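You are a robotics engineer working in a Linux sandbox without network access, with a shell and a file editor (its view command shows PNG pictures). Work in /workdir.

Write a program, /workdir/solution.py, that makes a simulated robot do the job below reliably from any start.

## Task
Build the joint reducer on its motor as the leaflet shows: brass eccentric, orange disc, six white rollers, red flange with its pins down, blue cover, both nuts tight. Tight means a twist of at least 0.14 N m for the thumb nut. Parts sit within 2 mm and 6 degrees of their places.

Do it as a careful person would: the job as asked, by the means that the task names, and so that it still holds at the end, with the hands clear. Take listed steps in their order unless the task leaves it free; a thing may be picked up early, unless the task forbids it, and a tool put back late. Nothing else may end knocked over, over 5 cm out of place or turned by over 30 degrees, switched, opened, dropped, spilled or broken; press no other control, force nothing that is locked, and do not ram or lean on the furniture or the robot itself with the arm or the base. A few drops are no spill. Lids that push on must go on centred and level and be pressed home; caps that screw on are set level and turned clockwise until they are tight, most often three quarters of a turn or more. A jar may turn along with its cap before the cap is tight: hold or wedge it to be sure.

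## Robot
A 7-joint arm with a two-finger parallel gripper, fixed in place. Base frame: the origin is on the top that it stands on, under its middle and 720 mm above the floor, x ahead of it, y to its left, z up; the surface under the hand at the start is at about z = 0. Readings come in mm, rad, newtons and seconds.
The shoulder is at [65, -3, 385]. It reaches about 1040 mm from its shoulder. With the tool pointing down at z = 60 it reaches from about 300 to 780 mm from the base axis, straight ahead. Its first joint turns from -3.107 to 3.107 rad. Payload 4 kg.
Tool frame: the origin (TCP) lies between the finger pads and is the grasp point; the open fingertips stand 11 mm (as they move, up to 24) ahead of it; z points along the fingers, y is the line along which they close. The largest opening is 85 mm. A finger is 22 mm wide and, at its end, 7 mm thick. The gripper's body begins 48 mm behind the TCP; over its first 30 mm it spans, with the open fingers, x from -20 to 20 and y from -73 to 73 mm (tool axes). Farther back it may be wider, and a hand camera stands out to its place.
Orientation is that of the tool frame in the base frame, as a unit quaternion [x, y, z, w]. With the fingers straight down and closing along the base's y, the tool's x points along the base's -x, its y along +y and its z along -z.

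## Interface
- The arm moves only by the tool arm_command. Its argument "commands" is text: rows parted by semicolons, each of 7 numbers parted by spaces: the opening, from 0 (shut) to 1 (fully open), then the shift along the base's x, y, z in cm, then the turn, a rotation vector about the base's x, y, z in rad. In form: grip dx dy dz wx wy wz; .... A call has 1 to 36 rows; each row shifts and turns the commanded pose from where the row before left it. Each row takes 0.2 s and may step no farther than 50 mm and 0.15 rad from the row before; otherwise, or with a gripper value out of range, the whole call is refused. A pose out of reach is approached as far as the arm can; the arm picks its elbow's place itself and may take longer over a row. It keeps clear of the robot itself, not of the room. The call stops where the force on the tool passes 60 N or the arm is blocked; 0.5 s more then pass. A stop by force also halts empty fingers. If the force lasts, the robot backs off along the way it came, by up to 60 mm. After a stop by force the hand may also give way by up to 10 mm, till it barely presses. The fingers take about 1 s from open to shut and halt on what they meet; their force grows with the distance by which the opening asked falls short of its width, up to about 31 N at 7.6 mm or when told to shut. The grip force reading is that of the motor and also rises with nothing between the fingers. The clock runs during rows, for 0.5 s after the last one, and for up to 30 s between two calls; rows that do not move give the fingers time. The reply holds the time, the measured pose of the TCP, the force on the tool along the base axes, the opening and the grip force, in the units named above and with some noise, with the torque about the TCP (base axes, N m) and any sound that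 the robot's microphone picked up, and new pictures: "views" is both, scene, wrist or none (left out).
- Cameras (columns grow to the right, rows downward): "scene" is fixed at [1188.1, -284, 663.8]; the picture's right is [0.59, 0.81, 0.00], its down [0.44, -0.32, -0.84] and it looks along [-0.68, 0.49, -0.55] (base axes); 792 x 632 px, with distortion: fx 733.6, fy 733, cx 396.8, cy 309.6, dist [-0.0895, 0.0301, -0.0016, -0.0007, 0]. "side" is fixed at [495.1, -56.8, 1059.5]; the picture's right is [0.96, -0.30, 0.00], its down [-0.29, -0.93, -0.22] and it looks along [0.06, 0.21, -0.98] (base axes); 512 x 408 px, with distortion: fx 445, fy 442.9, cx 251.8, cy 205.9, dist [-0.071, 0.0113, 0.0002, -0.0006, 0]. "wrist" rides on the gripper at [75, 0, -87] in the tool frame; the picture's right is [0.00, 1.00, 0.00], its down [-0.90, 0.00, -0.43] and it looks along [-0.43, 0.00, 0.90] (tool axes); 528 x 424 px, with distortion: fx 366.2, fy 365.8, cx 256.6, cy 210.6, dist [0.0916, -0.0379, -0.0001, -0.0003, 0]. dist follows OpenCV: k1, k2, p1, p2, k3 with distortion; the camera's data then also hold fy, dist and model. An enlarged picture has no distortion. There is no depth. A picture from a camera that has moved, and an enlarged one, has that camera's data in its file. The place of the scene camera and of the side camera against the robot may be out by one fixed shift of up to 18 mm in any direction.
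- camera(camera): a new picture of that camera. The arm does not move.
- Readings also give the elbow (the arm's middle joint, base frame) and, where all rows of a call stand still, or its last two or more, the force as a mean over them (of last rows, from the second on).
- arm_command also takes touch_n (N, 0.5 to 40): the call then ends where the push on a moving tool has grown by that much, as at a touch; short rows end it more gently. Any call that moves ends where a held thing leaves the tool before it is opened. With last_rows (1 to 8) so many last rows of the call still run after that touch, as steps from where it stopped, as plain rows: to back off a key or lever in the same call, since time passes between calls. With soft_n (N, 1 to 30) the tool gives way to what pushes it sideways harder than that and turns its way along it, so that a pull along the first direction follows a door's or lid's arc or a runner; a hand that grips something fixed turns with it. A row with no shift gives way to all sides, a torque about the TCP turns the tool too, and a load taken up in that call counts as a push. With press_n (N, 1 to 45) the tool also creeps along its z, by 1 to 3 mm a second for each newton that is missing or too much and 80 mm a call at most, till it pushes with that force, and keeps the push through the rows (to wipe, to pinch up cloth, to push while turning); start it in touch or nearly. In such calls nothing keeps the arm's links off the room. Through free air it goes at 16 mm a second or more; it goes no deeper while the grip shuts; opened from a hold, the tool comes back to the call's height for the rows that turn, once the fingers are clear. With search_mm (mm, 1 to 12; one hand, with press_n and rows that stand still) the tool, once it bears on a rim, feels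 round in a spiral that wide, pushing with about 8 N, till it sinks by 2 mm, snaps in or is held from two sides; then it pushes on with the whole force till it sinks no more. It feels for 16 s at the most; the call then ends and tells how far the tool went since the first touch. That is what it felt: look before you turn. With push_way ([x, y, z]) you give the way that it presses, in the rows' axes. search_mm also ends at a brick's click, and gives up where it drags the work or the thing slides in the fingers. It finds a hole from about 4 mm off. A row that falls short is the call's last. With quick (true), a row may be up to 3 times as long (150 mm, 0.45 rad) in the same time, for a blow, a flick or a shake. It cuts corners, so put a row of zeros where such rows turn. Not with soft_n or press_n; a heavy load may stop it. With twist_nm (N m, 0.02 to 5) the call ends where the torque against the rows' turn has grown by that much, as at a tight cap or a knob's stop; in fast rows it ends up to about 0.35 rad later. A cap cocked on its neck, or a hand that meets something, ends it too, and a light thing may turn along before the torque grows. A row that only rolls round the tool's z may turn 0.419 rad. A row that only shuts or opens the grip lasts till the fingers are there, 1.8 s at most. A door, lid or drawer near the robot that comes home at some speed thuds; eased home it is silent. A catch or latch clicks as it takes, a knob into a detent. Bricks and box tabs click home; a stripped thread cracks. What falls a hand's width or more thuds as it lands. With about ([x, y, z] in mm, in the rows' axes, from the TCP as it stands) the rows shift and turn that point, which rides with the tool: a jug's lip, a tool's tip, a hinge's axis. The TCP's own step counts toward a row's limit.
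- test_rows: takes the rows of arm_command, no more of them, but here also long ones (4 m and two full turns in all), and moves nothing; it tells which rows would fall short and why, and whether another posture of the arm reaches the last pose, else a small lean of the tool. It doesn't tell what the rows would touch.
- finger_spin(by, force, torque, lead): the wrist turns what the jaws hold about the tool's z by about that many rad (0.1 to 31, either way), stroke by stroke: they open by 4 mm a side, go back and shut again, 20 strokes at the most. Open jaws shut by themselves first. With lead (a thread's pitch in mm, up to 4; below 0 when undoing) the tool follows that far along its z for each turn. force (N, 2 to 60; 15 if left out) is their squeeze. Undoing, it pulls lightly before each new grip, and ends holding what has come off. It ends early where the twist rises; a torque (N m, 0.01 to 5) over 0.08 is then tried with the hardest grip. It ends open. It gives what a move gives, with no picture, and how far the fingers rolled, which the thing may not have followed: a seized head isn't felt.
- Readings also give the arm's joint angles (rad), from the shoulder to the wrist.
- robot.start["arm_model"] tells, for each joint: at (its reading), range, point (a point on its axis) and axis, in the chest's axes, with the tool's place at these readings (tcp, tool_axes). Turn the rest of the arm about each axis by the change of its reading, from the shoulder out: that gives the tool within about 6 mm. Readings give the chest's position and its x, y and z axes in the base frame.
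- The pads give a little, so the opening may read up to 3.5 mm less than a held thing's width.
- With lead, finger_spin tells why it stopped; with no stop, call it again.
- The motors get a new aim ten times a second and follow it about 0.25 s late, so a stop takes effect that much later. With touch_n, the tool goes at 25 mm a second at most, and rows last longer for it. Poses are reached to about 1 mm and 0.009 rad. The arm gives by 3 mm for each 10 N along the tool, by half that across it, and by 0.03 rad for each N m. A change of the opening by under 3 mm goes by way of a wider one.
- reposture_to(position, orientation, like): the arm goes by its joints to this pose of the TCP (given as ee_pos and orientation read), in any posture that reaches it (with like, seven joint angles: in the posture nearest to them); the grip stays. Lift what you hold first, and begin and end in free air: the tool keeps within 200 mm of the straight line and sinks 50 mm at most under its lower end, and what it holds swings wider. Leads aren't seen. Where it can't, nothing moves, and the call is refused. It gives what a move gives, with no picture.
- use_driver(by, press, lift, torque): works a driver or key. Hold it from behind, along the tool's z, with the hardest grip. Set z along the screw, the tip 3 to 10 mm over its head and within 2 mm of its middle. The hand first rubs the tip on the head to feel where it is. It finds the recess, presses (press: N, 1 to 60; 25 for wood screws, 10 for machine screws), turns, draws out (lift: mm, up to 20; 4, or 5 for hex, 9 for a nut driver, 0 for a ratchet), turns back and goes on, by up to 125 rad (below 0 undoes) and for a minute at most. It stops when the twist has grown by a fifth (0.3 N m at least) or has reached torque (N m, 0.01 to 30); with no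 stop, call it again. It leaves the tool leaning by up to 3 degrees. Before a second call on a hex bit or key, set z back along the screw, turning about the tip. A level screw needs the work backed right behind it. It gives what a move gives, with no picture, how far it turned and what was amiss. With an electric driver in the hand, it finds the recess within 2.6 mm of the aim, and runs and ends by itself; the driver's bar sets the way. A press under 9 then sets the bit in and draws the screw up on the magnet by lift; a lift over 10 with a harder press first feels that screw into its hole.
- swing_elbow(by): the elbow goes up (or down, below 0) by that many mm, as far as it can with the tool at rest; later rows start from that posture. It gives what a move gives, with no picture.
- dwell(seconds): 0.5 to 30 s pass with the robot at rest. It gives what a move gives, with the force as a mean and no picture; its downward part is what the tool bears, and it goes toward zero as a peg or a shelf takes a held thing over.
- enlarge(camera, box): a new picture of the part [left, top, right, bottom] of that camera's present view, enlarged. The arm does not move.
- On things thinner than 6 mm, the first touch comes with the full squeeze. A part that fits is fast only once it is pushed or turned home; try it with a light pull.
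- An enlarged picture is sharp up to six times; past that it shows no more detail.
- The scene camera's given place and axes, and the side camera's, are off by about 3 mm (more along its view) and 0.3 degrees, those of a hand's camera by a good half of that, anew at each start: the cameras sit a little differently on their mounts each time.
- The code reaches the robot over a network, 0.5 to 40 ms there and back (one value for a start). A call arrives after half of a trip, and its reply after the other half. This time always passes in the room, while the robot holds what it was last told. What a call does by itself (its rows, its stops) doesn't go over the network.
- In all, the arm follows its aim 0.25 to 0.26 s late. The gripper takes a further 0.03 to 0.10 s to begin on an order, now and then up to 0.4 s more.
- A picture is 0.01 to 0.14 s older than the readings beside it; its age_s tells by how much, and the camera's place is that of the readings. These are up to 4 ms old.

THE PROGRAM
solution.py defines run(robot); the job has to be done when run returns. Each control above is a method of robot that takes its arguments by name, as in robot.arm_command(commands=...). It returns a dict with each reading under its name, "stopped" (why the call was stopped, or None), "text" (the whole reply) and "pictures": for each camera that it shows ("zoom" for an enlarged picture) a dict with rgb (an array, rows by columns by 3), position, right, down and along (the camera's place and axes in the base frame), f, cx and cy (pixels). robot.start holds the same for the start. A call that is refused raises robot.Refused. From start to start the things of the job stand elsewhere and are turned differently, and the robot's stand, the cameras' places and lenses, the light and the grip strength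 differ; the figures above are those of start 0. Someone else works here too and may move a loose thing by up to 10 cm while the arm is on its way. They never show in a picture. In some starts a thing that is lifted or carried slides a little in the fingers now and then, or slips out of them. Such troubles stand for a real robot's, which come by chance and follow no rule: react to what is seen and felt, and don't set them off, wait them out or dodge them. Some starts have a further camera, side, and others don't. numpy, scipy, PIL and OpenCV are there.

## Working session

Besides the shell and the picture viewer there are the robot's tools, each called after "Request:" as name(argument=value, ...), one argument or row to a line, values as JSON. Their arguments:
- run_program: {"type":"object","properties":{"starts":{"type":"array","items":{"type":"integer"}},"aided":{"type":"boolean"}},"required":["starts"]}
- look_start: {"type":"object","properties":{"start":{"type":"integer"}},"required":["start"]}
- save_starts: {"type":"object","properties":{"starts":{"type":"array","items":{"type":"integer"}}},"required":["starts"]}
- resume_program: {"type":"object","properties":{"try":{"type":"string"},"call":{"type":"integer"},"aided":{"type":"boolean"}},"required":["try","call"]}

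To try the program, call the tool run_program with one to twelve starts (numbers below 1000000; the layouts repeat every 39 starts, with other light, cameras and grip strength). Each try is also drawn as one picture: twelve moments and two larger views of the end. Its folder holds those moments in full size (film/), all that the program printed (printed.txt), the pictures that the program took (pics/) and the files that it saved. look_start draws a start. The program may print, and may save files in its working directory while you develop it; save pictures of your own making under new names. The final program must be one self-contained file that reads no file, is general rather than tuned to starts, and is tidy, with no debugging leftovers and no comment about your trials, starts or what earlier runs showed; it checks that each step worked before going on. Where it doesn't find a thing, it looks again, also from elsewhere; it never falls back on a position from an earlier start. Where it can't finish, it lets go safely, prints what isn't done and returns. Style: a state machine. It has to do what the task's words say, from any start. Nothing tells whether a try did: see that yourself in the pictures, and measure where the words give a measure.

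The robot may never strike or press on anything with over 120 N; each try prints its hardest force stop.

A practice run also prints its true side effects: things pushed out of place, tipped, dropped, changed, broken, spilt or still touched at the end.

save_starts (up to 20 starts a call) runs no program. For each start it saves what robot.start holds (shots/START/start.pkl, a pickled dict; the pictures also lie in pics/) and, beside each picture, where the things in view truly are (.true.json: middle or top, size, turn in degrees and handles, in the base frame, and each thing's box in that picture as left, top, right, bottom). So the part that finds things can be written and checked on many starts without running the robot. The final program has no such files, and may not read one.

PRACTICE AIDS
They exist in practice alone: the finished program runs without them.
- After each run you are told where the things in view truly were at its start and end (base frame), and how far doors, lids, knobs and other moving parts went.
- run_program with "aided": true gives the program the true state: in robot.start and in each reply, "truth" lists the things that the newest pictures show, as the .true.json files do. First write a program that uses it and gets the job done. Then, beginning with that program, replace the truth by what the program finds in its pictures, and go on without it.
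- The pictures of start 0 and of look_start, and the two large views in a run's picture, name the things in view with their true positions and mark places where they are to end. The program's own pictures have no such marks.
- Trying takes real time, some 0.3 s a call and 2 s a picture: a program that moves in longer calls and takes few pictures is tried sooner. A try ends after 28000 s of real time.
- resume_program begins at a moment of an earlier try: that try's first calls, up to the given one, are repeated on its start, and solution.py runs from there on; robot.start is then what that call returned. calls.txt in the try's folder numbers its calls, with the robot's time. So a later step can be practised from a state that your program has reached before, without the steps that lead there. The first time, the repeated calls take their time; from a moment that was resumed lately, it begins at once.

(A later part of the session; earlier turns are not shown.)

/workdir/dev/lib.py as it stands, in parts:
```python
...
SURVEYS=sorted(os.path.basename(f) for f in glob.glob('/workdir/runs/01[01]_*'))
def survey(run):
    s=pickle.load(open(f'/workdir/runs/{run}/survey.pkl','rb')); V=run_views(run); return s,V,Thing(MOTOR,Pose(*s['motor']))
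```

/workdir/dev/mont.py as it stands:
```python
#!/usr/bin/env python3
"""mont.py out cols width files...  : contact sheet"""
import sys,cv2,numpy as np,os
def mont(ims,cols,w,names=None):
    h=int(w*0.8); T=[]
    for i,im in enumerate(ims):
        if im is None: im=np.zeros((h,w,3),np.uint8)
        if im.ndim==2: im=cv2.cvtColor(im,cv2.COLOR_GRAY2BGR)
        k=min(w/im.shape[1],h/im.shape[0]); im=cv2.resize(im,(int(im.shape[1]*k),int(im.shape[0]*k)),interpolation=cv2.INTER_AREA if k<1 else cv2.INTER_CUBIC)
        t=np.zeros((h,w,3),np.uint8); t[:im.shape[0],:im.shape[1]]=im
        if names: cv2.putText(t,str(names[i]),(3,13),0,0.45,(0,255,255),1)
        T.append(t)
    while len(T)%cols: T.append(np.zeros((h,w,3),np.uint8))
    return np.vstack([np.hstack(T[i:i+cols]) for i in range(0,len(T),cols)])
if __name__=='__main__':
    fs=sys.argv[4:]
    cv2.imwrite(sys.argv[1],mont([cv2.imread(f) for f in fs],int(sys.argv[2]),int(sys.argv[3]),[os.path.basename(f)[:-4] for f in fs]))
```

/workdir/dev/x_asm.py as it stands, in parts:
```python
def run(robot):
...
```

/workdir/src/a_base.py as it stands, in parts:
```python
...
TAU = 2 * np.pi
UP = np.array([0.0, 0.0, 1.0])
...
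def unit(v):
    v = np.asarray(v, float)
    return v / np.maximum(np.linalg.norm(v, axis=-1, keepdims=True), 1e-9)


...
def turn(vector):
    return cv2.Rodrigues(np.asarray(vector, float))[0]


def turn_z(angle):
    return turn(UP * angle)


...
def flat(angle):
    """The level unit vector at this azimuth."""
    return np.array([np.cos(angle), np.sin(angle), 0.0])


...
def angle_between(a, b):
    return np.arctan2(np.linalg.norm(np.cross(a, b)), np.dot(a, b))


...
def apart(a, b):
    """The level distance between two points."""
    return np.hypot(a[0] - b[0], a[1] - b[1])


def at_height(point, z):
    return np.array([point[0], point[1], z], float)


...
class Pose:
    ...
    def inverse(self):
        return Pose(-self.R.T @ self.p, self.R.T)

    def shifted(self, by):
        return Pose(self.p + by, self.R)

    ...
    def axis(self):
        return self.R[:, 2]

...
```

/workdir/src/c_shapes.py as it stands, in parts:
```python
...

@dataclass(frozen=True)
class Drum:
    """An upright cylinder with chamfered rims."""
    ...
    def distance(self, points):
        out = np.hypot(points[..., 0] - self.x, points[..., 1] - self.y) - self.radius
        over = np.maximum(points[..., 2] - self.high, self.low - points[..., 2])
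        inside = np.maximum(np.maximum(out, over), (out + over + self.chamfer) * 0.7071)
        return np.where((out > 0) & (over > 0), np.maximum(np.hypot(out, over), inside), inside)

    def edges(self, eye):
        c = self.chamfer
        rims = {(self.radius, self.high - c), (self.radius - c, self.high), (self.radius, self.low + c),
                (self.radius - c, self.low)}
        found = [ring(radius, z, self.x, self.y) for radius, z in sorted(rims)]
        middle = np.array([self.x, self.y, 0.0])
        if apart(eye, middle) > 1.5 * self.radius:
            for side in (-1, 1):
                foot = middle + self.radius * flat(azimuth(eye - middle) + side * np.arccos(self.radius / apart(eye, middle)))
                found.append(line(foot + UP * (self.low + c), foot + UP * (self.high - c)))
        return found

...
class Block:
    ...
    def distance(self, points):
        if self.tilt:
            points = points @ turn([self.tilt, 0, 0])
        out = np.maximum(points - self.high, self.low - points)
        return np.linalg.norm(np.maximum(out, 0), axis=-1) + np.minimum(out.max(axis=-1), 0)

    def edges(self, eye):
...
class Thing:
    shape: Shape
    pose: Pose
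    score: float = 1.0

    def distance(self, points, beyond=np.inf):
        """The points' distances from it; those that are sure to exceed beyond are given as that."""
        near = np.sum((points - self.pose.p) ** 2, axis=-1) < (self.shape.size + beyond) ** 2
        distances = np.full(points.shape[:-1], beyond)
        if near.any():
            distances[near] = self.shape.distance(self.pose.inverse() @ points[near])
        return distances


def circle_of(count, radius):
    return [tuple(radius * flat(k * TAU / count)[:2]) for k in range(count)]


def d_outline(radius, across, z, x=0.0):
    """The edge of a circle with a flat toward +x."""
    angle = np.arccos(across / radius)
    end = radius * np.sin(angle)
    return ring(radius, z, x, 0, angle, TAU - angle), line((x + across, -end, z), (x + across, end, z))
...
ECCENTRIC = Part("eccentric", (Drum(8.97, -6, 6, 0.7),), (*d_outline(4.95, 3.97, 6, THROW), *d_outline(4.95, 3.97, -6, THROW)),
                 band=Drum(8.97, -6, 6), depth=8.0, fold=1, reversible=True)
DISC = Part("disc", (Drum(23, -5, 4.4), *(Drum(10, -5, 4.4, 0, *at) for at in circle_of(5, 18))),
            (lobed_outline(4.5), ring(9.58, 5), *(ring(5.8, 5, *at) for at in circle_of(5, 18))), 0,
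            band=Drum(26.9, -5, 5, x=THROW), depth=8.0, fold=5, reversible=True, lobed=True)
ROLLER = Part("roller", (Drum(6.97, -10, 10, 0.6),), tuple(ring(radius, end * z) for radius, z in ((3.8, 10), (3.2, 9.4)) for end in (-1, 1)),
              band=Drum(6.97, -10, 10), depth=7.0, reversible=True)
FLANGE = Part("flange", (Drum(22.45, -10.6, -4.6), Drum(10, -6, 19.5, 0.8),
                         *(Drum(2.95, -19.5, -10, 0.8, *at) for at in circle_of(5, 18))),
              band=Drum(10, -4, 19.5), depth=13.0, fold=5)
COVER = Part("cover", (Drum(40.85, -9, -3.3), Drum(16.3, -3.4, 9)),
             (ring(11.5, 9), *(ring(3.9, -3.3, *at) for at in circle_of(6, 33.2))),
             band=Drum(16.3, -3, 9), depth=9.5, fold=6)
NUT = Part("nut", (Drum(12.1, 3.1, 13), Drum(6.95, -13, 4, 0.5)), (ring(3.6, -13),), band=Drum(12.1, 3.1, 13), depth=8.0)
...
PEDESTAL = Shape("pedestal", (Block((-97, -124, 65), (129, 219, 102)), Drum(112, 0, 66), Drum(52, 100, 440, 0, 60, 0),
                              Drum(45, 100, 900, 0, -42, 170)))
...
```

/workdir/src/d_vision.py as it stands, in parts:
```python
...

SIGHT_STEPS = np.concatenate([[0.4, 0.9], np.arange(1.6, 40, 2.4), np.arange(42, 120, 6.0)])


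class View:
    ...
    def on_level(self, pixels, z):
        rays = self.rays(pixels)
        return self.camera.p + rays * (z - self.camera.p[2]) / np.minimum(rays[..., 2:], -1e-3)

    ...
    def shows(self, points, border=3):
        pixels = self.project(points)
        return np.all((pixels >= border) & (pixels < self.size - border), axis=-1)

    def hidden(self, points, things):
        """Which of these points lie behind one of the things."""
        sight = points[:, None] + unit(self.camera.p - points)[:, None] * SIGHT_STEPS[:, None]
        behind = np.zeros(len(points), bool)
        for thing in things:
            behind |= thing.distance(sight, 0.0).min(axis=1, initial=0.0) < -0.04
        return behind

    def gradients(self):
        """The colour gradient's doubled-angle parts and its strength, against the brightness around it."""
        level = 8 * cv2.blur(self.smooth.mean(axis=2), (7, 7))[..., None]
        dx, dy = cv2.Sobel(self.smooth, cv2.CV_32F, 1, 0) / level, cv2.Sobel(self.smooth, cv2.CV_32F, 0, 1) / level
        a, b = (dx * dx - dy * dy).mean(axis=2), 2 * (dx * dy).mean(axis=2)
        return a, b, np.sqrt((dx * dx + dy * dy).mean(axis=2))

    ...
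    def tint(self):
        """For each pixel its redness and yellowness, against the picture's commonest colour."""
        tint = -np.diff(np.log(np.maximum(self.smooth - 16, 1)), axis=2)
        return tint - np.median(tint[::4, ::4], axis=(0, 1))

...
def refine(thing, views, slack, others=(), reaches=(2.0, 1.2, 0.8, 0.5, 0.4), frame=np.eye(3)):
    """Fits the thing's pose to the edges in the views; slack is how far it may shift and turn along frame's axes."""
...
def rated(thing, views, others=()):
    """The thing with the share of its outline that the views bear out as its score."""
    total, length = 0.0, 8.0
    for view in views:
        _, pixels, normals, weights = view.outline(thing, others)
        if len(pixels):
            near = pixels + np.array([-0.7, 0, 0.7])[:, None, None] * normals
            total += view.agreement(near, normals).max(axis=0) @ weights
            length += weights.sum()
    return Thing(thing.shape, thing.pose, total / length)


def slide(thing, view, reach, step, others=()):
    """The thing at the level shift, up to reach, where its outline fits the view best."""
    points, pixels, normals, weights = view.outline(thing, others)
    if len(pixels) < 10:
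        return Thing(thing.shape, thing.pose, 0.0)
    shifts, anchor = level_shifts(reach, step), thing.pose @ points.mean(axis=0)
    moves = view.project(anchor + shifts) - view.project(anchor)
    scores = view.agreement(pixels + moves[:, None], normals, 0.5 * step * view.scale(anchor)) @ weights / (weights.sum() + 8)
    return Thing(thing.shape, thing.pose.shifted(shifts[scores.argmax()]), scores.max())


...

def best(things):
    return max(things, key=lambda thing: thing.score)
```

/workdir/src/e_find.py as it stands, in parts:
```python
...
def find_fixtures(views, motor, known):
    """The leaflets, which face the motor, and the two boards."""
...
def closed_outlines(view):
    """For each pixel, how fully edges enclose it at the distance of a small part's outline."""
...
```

View /workdir/my/a.png

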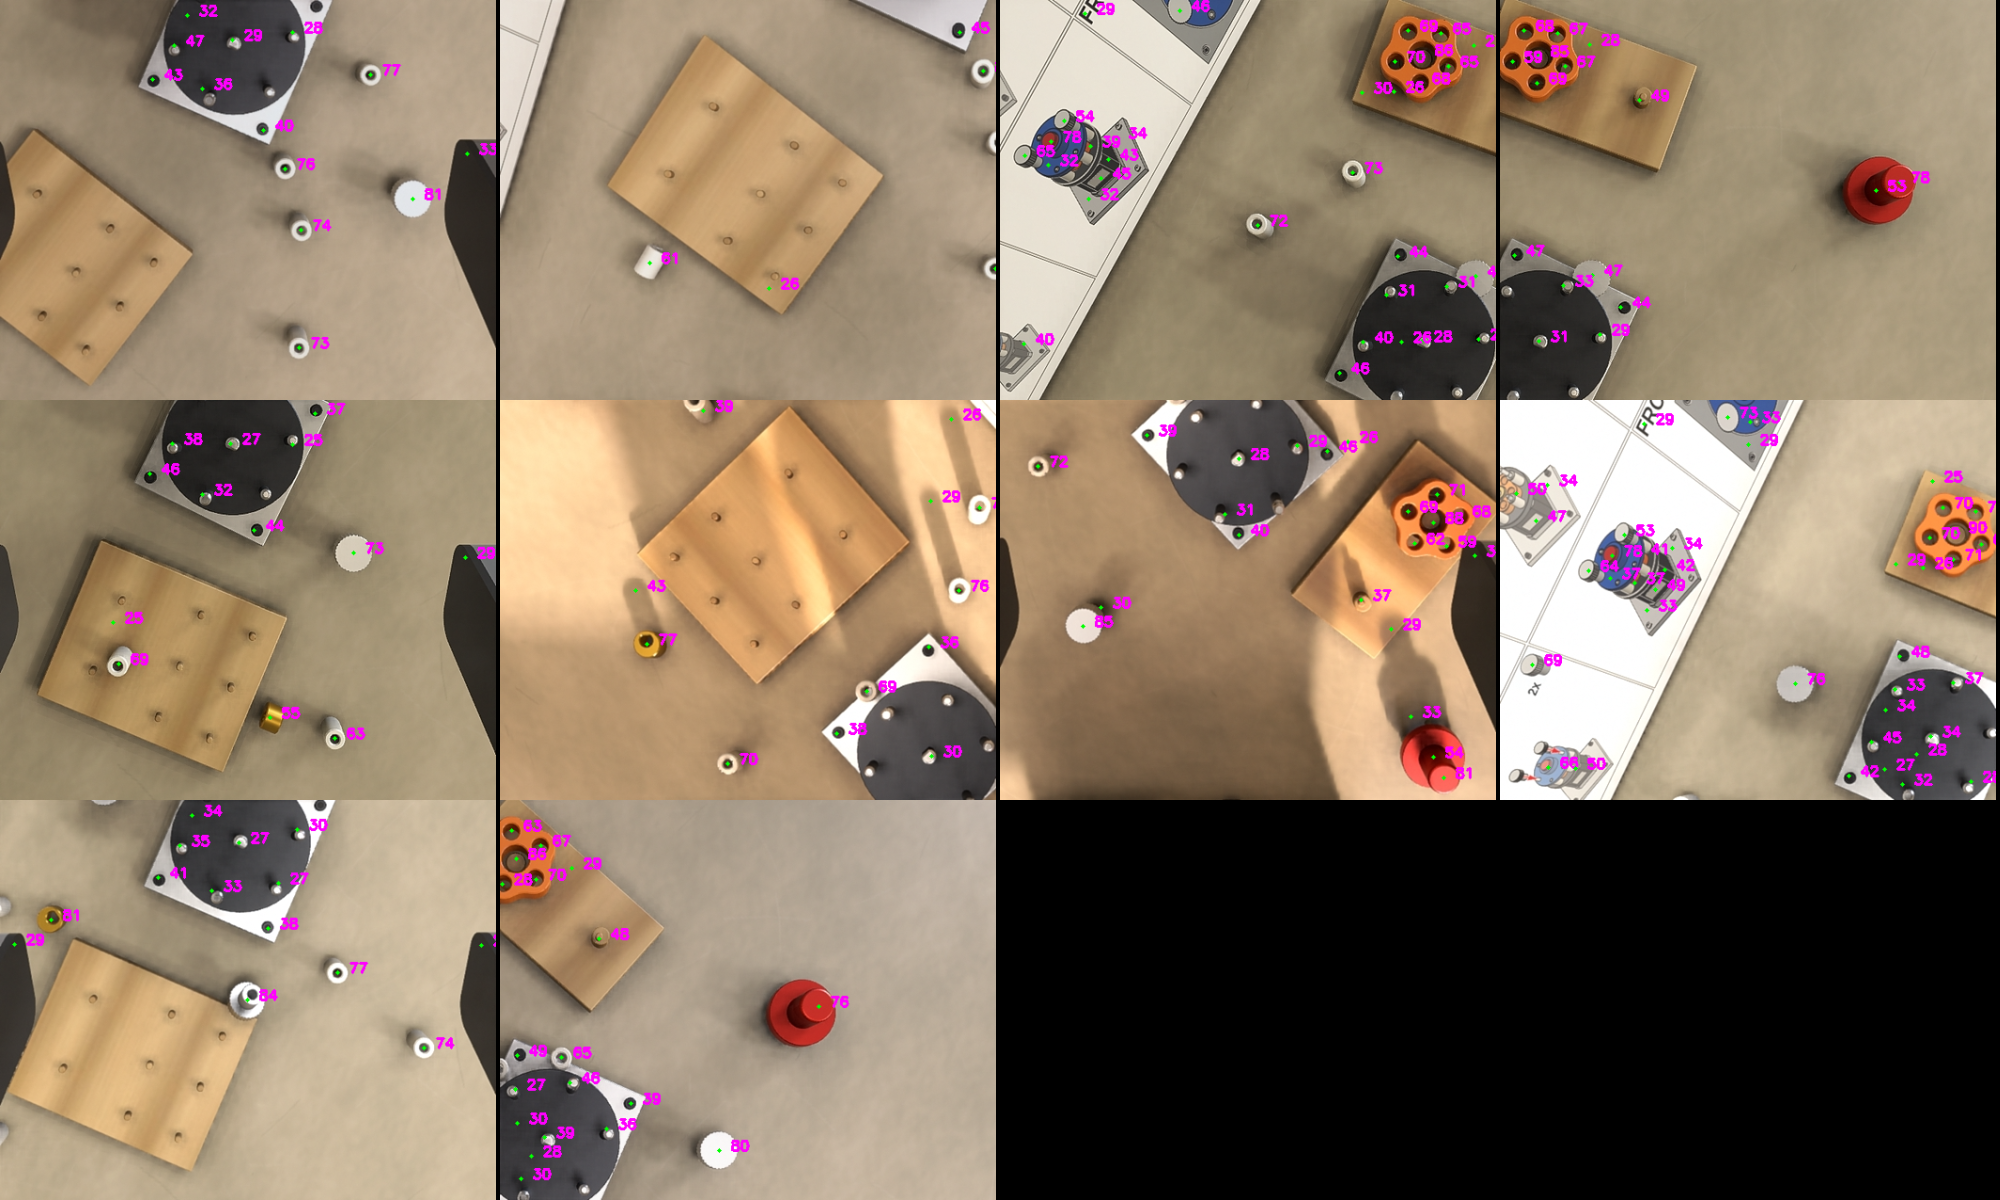

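```bash
cd /workdir && python3 - <<'E'
s=open('src/c_shapes.py').read()
s=s.replace('''    score: float = 1.0

''','''    score: float = 1.0
    evidence: float = 0.0

''')
open('src/c_shapes.py','w').write(s)
s=open('src/d_vision.py').read()
s=s.replace('''    return Thing(thing.shape, thing.pose, total / length)''','''    return Thing(thing.shape, thing.pose, total / length, total - CHANCE * length)''')
s=s.replace('''    """The thing with the share of its outline that the views bear out as its score."""''','''    """The thing with the share of its outline that the views bear out, and the length of it beyond chance."""''')
s=s.replace('''    return Thing(thing.shape, thing.pose.shifted(shifts[scores.argmax()]), scores.max())''','''    return Thing(thing.shape, thing.pose.shifted(shifts[scores.argmax()]), scores.max(), (scores.max() - CHANCE) * weights.sum())''')
s=s.replace('''SIGHT_STEPS =''','''CHANCE = 0.25
SIGHT_STEPS =''')
s=s.replace('''def best(things):
    return max(things, key=lambda thing: thing.score)''','''def best(things):
    return max(things, key=lambda thing: thing.score)


def likeliest(things, count):
    return sorted(things, key=lambda thing: -thing.evidence)[:count]''')
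open('src/d_vision.py','w').write(s)
E
cat >> src/e_find.py <<'E'


HUES = {FLANGE: (-25, 25), DISC: (30, 63), ECCENTRIC: (64, 115), COVER: (-165, -105)}
PALE = (ROLLER, NUT)


def clues(view):
    """Pixels where a part may be, as (strength, pixel, shapes that it may have)."""
    scale, found = view.scale(view.on_level(view.size / 2, 15.0)), []
    hue = np.degrees(np.arctan2(view.tint[..., 1], view.tint[..., 0]))
    vivid = np.linalg.norm(view.tint, axis=2) > 0.33
    for shape, (low, high) in HUES.items():
        patch = cv2.morphologyEx(np.uint8(vivid & (hue > low) & (hue < high)), cv2.MORPH_OPEN, np.ones((3, 3)))
        _, _, boxes, middles = cv2.connectedComponentsWithStats(cv2.morphologyEx(patch, cv2.MORPH_CLOSE, np.ones((7, 7))))
        for box, middle in zip(boxes[1:], middles[1:]):
            share = box[4] / (shape.size * scale) ** 2
            if 0.45 < share < 5:
                found.append((1 + shape.size / 10 + min(share, 2) / 4, middle, (shape,)))
    closed = closed_outlines(view)
    for y, x in np.argwhere((closed == cv2.dilate(closed, np.ones((int(14 * scale),) * 2))) & (closed > 0.44)):
        found.append((closed[y, x], np.array([x, y], float), PALE))
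    return found


def attitudes(shape, tilts):
    """The turns in which a part is looked for, at these tilts in degrees."""
    for tilt in np.radians([tilt for tilt in tilts if tilt <= 90 or not shape.reversible]):
        for heading in np.linspace(0, TAU, max(1, round(20 * np.sin(tilt))), endpoint=False):
            yield turn_z(heading) @ turn([0, tilt, 0])


def identify(shapes, view, pixel, levels, views, others, tilts=(0, 30, 52, 72, 90, 120, 150, 180)):
    """The part, resting on one of the levels, that best explains what the view shows at the pixel, and the views do."""
    guesses = []
    for shape, level in product(shapes, levels):
        reach = 4 + 0.25 * shape.size
        spins = [Pose(np.zeros(3), turn_z(a)) for a in np.arange(0, TAU / shape.fold, 3 / shape.size)]
        step, slid = max(0.8, reach / 9), []
        for turned in attitudes(shape, tilts):
            heights = shape.surface @ turned[2]
            middle = view.on_level(pixel, level - heights.min() + 0.3 * heights.max())
            pose = Pose(at_height(middle, level - heights.min()), turned)
            slid += [slide(Thing(shape, pose @ spin), view, reach, step, others) for spin in spins[:None if abs(turned[2, 2]) > 0.99 else 1]]
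        upright = [thing for thing in slid if abs(thing.pose.axis[2]) > 0.99]
        guesses += likeliest(upright, 2)
        for thing in likeliest([thing for thing in slid if thing not in upright], 3):
            guesses.append(best(slide(Thing(shape, thing.pose @ spin), view, 3, step, others) for spin in spins[::2]))
    fits = []
    for thing in guesses:
        tilt = 0.15 * (abs(thing.pose.axis[2]) < 0.99)
        fit = refine(thing, views, (2, 2, 1.5, tilt, tilt, 0.15), others)
        fit.evidence *= 0.9 if tilt else 1.0
        fits.append(fit)
    return likeliest(fits, 1)[0]


def in_the_way(place, views, things):
    """Those of the things that may hide something near the place from the views."""
    sights = np.vstack([place + np.outer(np.arange(0, 200, 20), unit(view.camera.p - place)) for view in views])
    return [thing for thing in things if thing.distance(sights, 60.0).min() < 55]


def levels_near(place, things):
    """The heights on which something at this place may rest."""
    columns = np.array([at_height(place + 7 * k * flat(a), 0) for k, a in [(0, 0)] + [(1, a) for a in np.arange(6) * TAU / 6]])
    heights = np.arange(0.5, 24)
    points = columns[:, None] + np.outer(heights, UP)
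    solid = np.any([np.zeros(points.shape[:2], bool)] + [thing.distance(points, 1.0) < 0 for thing in things], axis=0)
    return sorted({float(top) for top in (solid * (heights + 0.5)).max(axis=1) if top < 22})


def find_parts(views, known):
    """The parts that the views show on the bench beside the known things, and clutter where it is something else."""
    found, tried = [], []
    for strength, view, pixel, shapes in sorted(((strength, view, pixel, shapes) for view in views for strength, pixel, shapes in clues(view)),
                                                key=lambda clue: -clue[0]):
        place = view.on_level(pixel, 22.0)
        sight = np.array([view.on_level(pixel, z) for z in range(6, 45, 3)])
        fixtures = [thing for thing in known if not isinstance(thing.shape, Part)]
        alike = [thing for thing in known + found if thing not in fixtures and (shapes is PALE or thing.shape in shapes)]
        if (view.hidden(place[None], fixtures + view.blinds)[0] or any(thing.distance(sight, 9.0).min() < 2 for thing in alike)
                or sum(apart(place, other) < 12 for other, kind in tried if kind == shapes) >= 2):
            continue
        tried.append((place, shapes))
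        showing = [other for other in views if other is not view and other.shows(place, 12)
                   and not other.hidden(place[None], fixtures + other.blinds)[0]]
        showing = [view] + sorted(showing, key=lambda other: -unit(other.camera.p - place)[2])[:3]
        others = in_the_way(place, showing, known + found)
        levels = levels_near(place, others) or [0.0]
        thing = identify(shapes, view, pixel, levels, showing, others, (0, 180))
        if thing.score < 0.6 or thing.pose.axis[2] < 0:
            thing = identify(shapes, view, pixel, levels, showing, others)
        thing.strength = strength
        found.append(thing) if thing.score > 0.3 else None
    return found
E
cat > dev/t_parts.py <<'E'
from lib import *
NAMES={'brass eccentric':ECCENTRIC,'lobed disc':DISC,'ring roller':ROLLER,'output flange':FLANGE,'reducer cover':COVER,'thumb nut':NUT}
def one(r):
    s,V,m=survey(r); vs=[V[n] for n in s['survey']]; t0=time.time()
    known=[m,Thing(PEDESTAL,Pose(np.zeros(3)))]; known+=find_fixtures(vs,m,known); t1=time.time()
    F=find_parts(vs,known); o=[]; used=set(); good=[]
    for t in s['truth']:
        if t['name'] in NAMES:
            c=np.array(t['centre']); f=min(F,key=lambda f:np.linalg.norm(f.pose.p-c)); d=np.linalg.norm(f.pose.p-c); tilt=np.degrees(angle_between(f.pose.axis,UP))
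            tt=t['tilt']
            if f.shape.reversible if isinstance(f.shape,Part) else 0: tilt=min(tilt,180-tilt); tt=min(tt,180-tt)
            if d<12: used.add(f)
            if d<3.5 and f.shape is NAMES[t['name']] and abs(tilt-tt)<8: good.append(f'{f.shape.name[:1]}{f.score*100:.0f}')
            else: o.append(f"BAD {t['name']} {c} t{tt} -> {f.shape.name} d{f.pose.p-c} t{tilt:.0f} {f.score:.2f}")
    ex=[f"{f.shape.name[:3]}{f.score*100:.0f}/{getattr(f,'strength',0)*100:.0f}@{(m.pose.inverse()@f.pose.p)[:2].round().astype(int)}" for f in F if f not in used]
    return f"{r[4:]} {t1-t0:.0f}s {time.time()-t1:.0f}s fix{len(known)-2} "+' '.join(good)+''.join('\n     '+x for x in o)+'\n     extra '+' '.join(ex)
if __name__=='__main__':
    from multiprocessing import Pool
    cv2.setNumThreads(1)
    with Pool(2) as p:
        for x in p.imap(one,sys.argv[1:] or SURVEYS): print(x,flush=True)
E
OMP_NUM_THREADS=1 OPENBLAS_NUM_THREADS=1 timeout 570 python3 dev/t_parts.py 010_start0 010_start27 011_start3 011_start9 011_start25 011_start26
```

```text
start0 8s 246s fix4 e79 d92 r80 r72 r81 r80 r79 r81 f79 c84 n75 n71
     extra ecc40/221@[ 159 -113] rol50/57@[331  14] nut42/52@[-173 -383] rol63/49@[-442  -55] rol36/48@[-47 -39] rol57/47@[389 -56] rol48/46@[43 40] rol43/45@[381  29] rol41/44@[434 -56] rol33/44@[ 47 -42]
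start27 9s 166s fix4 e75 d83 r73 r72 r70 r66 r74 r85 f75 c89 n74 n76
     extra cov31/557@[ 365 -234] nut32/52@[334  14] nut35/48@[388 -58] nut36/47@[438 -54] nut34/47@[-50 -44] rol46/47@[388  30] rol40/44@[43 43]
start3 6s 299s fix4 e76 r78 r78 r80 r80 r82 r78 f79 c82 n51 n66
     BAD lobed disc [655. 183.  22.] t0 -> disc d[ 3.55 -1.07 -1.02] t0 0.88
     extra rol38/58@[331  15] rol55/54@[386  30] rol34/51@[-29 -40] rol38/49@[-14 -42] rol54/48@[394 -52] rol71/46@[-442  -65] rol56/46@[44 43] rol37/45@[ 47 -42] rol32/44@[-98 135]
start9 6s 282s fix4 e77 d92 r80 r76 r64 r82 r76 r79 f83 c81 n77 n76
     extra rol80/60@[477  29] rol53/59@[331  15] rol67/48@[-443  -57] nut33/48@[-10 -41] rol55/48@[394 -51] rol50/45@[47 40] rol52/45@[389  29]
```

```bash
cd /workdir && cat > dev/t_prof.py <<'E'
from t_parts import *
import cProfile,pstats
cv2.setNumThreads(1)
cProfile.run("print(one('011_start25'))",'/tmp/p')
pstats.Stats('/tmp/p').sort_stats('tottime').print_stats(14)
E
OMP_NUM_THREADS=1 OPENBLAS_NUM_THREADS=1 timeout 570 python3 dev/t_prof.py | cut -c1-200
```

```text
start25 7s 388s fix4 e62 d90 r78 r75 r63 r77 r77 r78 f82 c78 n54 n58
     extra rol56/55@[331  14] rol38/51@[-48  38] rol37/51@[-39 -39] rol50/49@[47 40] rol48/49@[436 -59] nut36/47@[ 41 -43] rol43/46@[383  28] rol56/45@[389 -56]
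Mon Dec 21 20:12:50 2026    /tmp/p

         10779312 function calls (10778905 primitive calls) in 395.432 seconds

   Ordered by: internal time
   List reduced from 415 to 14 due to restriction <14>

   ncalls  tottime  percall  cumtime  percall filename:lineno(function)
   633298  168.960    0.000  168.960    0.000 {method 'reduce' of 'numpy.ufunc' objects}
   170826   62.556    0.000  217.321    0.001 <string>:286(distance)
   136333   59.514    0.000   59.626    0.000 <string>:256(distance)
    46820   19.391    0.000  328.550    0.007 <string>:366(distance)
   218105    8.244    0.000    8.610    0.000 <string>:80(__matmul__)
    11928    5.965    0.001  337.273    0.028 <string>:513(hidden)
     4274    5.370    0.001  145.659    0.034 <string>:627(slide)
    23253    4.971    0.000    4.971    0.000 {remap}
     5526    3.164    0.001    9.583    0.002 <string>:562(agreement)
    72279    2.751    0.000    5.207    0.000 <string>:493(project)
    44525    2.458    0.000    2.458    0.000 {Rodrigues}
    57798    2.451    0.000    5.602    0.000 <string>:306(ring)
     5909    2.210    0.000    6.073    0.001 <string>:568(nearest_edges)
```

```bash
cd /workdir && python3 - <<'E'
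s=open('src/c_shapes.py').read()
s=s.replace('''    def edges(self, eye):
        c = self.chamfer''','''    def crosses(self, starts, runs):
        """Which of the lines from the starts along the runs pass through it; both are given axis by axis."""
        x, y, crossing = starts[0] - self.x, starts[1] - self.y, False
        square = runs[0] ** 2 + runs[1] ** 2 + 1e-9
        nearest = -(x * runs[0] + y * runs[1]) / square
        for narrower, shorter in {(self.chamfer, 0.0), (0.0, self.chamfer)}:
            half = np.sqrt(np.maximum(nearest ** 2 + ((self.radius - narrower - SKIN) ** 2 - x * x - y * y) / square, 0))
            enter, leave = slab(starts[2], runs[2], self.low + shorter, self.high - shorter)
            crossing |= np.maximum(enter, nearest - half) < np.minimum(leave, nearest + half)
        return crossing

    def edges(self, eye):
        c = self.chamfer''')
s=s.replace('''        out = np.maximum(points - self.high, self.low - points)
        return np.linalg.norm(np.maximum(out, 0), axis=-1) + np.minimum(out.max(axis=-1), 0)
''','''        x, y, z = (np.maximum(points[..., k] - self.high[k], self.low[k] - points[..., k]) for k in range(3))
        outside = np.sqrt(np.maximum(x, 0) ** 2 + np.maximum(y, 0) ** 2 + np.maximum(z, 0) ** 2)
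        return outside + np.minimum(np.maximum(np.maximum(x, y), z), 0)

    def crosses(self, starts, runs):
        if self.tilt:
            starts, runs = turn([-self.tilt, 0, 0]) @ starts, turn([-self.tilt, 0, 0]) @ runs
        enter, leave = slab(starts, runs, np.array(self.low)[:, None], np.array(self.high)[:, None])
        return enter.max(axis=0) < leave.min(axis=0)
''')
s=s.replace('''@dataclass(frozen=True)
class Drum:''','''SKIN = 0.05


def slab(starts, runs, low, high):
    """The shares of the runs at which they enter and leave the span from low to high."""
    runs = np.where(runs == 0, 1e-9, runs)
    a, b = (low + SKIN - starts) / runs, (high - SKIN - starts) / runs
    return np.maximum(np.minimum(a, b), 0), np.minimum(np.maximum(a, b), 1)


@dataclass(frozen=True)
class Drum:''')
s=s.replace('''        near = np.sum((points - self.pose.p) ** 2, axis=-1) < (self.shape.size + beyond) ** 2
''','''        near = (points - self.pose.p) ** 2 @ np.ones(3) < (self.shape.size + beyond) ** 2
''')
s=s.replace('''        return distances

''','''        return distances

    def crosses(self, starts, runs):
        """Which of the lines from the starts along the runs pass through it."""
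        starts, runs = (self.pose.inverse() @ starts).T, (runs @ self.pose.R).T
        nearest = starts - runs * np.clip((starts * runs).sum(axis=0) / (runs ** 2).sum(axis=0), -1, 0)
        if not np.any((nearest ** 2).sum(axis=0) < self.shape.size ** 2):
            return False
        return np.any([solid.crosses(starts, runs) for solid in self.shape.solids], axis=0)

''',1)
open('src/c_shapes.py','w').write(s)
s=open('src/d_vision.py').read()
a=s.index("        sight = points[:, None] + unit"); b=s.index("    def gradients")
s=s[:a]+'''        runs, behind = 0.88 * (self.camera.p - points), np.zeros(len(points), bool)
        for thing in things:
            behind |= thing.crosses(points, runs)
        return behind

'''+s[b:]
s=s.replace("SIGHT_STEPS = np.concatenate([[0.4, 0.9], np.arange(1.6, 40, 2.4), np.arange(42, 120, 6.0)])\n","")
open('src/d_vision.py','w').write(s)
E
OMP_NUM_THREADS=1 OPENBLAS_NUM_THREADS=1 timeout 570 python3 dev/t_prof.py | cut -c1-200
```

```text
start25 10s 87s fix4 e62 d90 r78 r75 r75 r79 r77 r78 f82 c79 n55 n58
     extra rol55/55@[331  14] rol38/51@[-48  38] rol40/51@[-40 -39] rol51/49@[47 40] rol48/49@[436 -59] nut36/47@[ 41 -43] rol43/46@[383  28] rol56/45@[389 -56]
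Mon Dec 21 20:15:04 2026    /tmp/p

         10911813 function calls (10911406 primitive calls) in 98.314 seconds

   Ordered by: internal time
   List reduced from 418 to 14 due to restriction <14>

   ncalls  tottime  percall  cumtime  percall filename:lineno(function)
   663949   16.627    0.000   16.627    0.000 {method 'reduce' of 'numpy.ufunc' objects}
   369591   12.311    0.000   12.407    0.000 <string>:249(slab)
   135601    8.543    0.000   13.485    0.000 <string>:272(crosses)
     4274    4.711    0.001   33.971    0.008 <string>:661(slide)
    23189    4.313    0.000    4.313    0.000 {remap}
   228266    4.014    0.000    4.293    0.000 <string>:80(__matmul__)
    72127    2.996    0.000    5.429    0.000 <string>:528(project)
     5522    2.726    0.000    9.476    0.002 <string>:596(agreement)
    45693    2.549    0.000   41.519    0.001 <string>:402(crosses)
    44646    2.320    0.000    2.320    0.000 {Rodrigues}
    57678    2.186    0.000    4.899    0.000 <string>:334(ring)
     5889    1.870    0.000    5.163    0.001 <string>:602(nearest_edges)
    11636    1.351    0.000   58.693    0.005 <string>:586(outline)
      363    1.329    0.004   49.354    0.136 <string>:623(refine)
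```

```bash
cd /workdir && wc -l src/*.py dev/*.py
```

```text
   107 src/a_base.py
   134 src/b_arm.py
   259 src/c_shapes.py
   183 src/d_vision.py
   196 src/e_find.py
   125 src/f_bench.py
   155 src/g_plan.py
   113 src/h_job.py
     5 dev/build.py
    84 dev/collect.py
    30 dev/dimfit.py
    48 dev/exlib.py
    26 dev/hooks.py
    32 dev/lib.py
    17 dev/mont.py
    24 dev/t_ba.py
    14 dev/t_cal.py
    11 dev/t_closed.py
    17 dev/t_col.py
    22 dev/t_dim_motor.py
    16 dev/t_dim_motor2.py
    21 dev/t_dim_motor3.py
    52 dev/t_dim_parts.py
    17 dev/t_fix.py
    12 dev/t_flat.py
    14 dev/t_hand.py
    13 dev/t_mosaic.py
    34 dev/t_motor0.py
    21 dev/t_parts.py
     9 dev/t_ped.py
     5 dev/t_prof.py
    23 dev/t_stats.py
    27 dev/truthful.py
    56 dev/x_asm.py
    12 dev/x_settle.py
    18 dev/x_sing.py
    10 dev/x_survey.py
  1962 total
```

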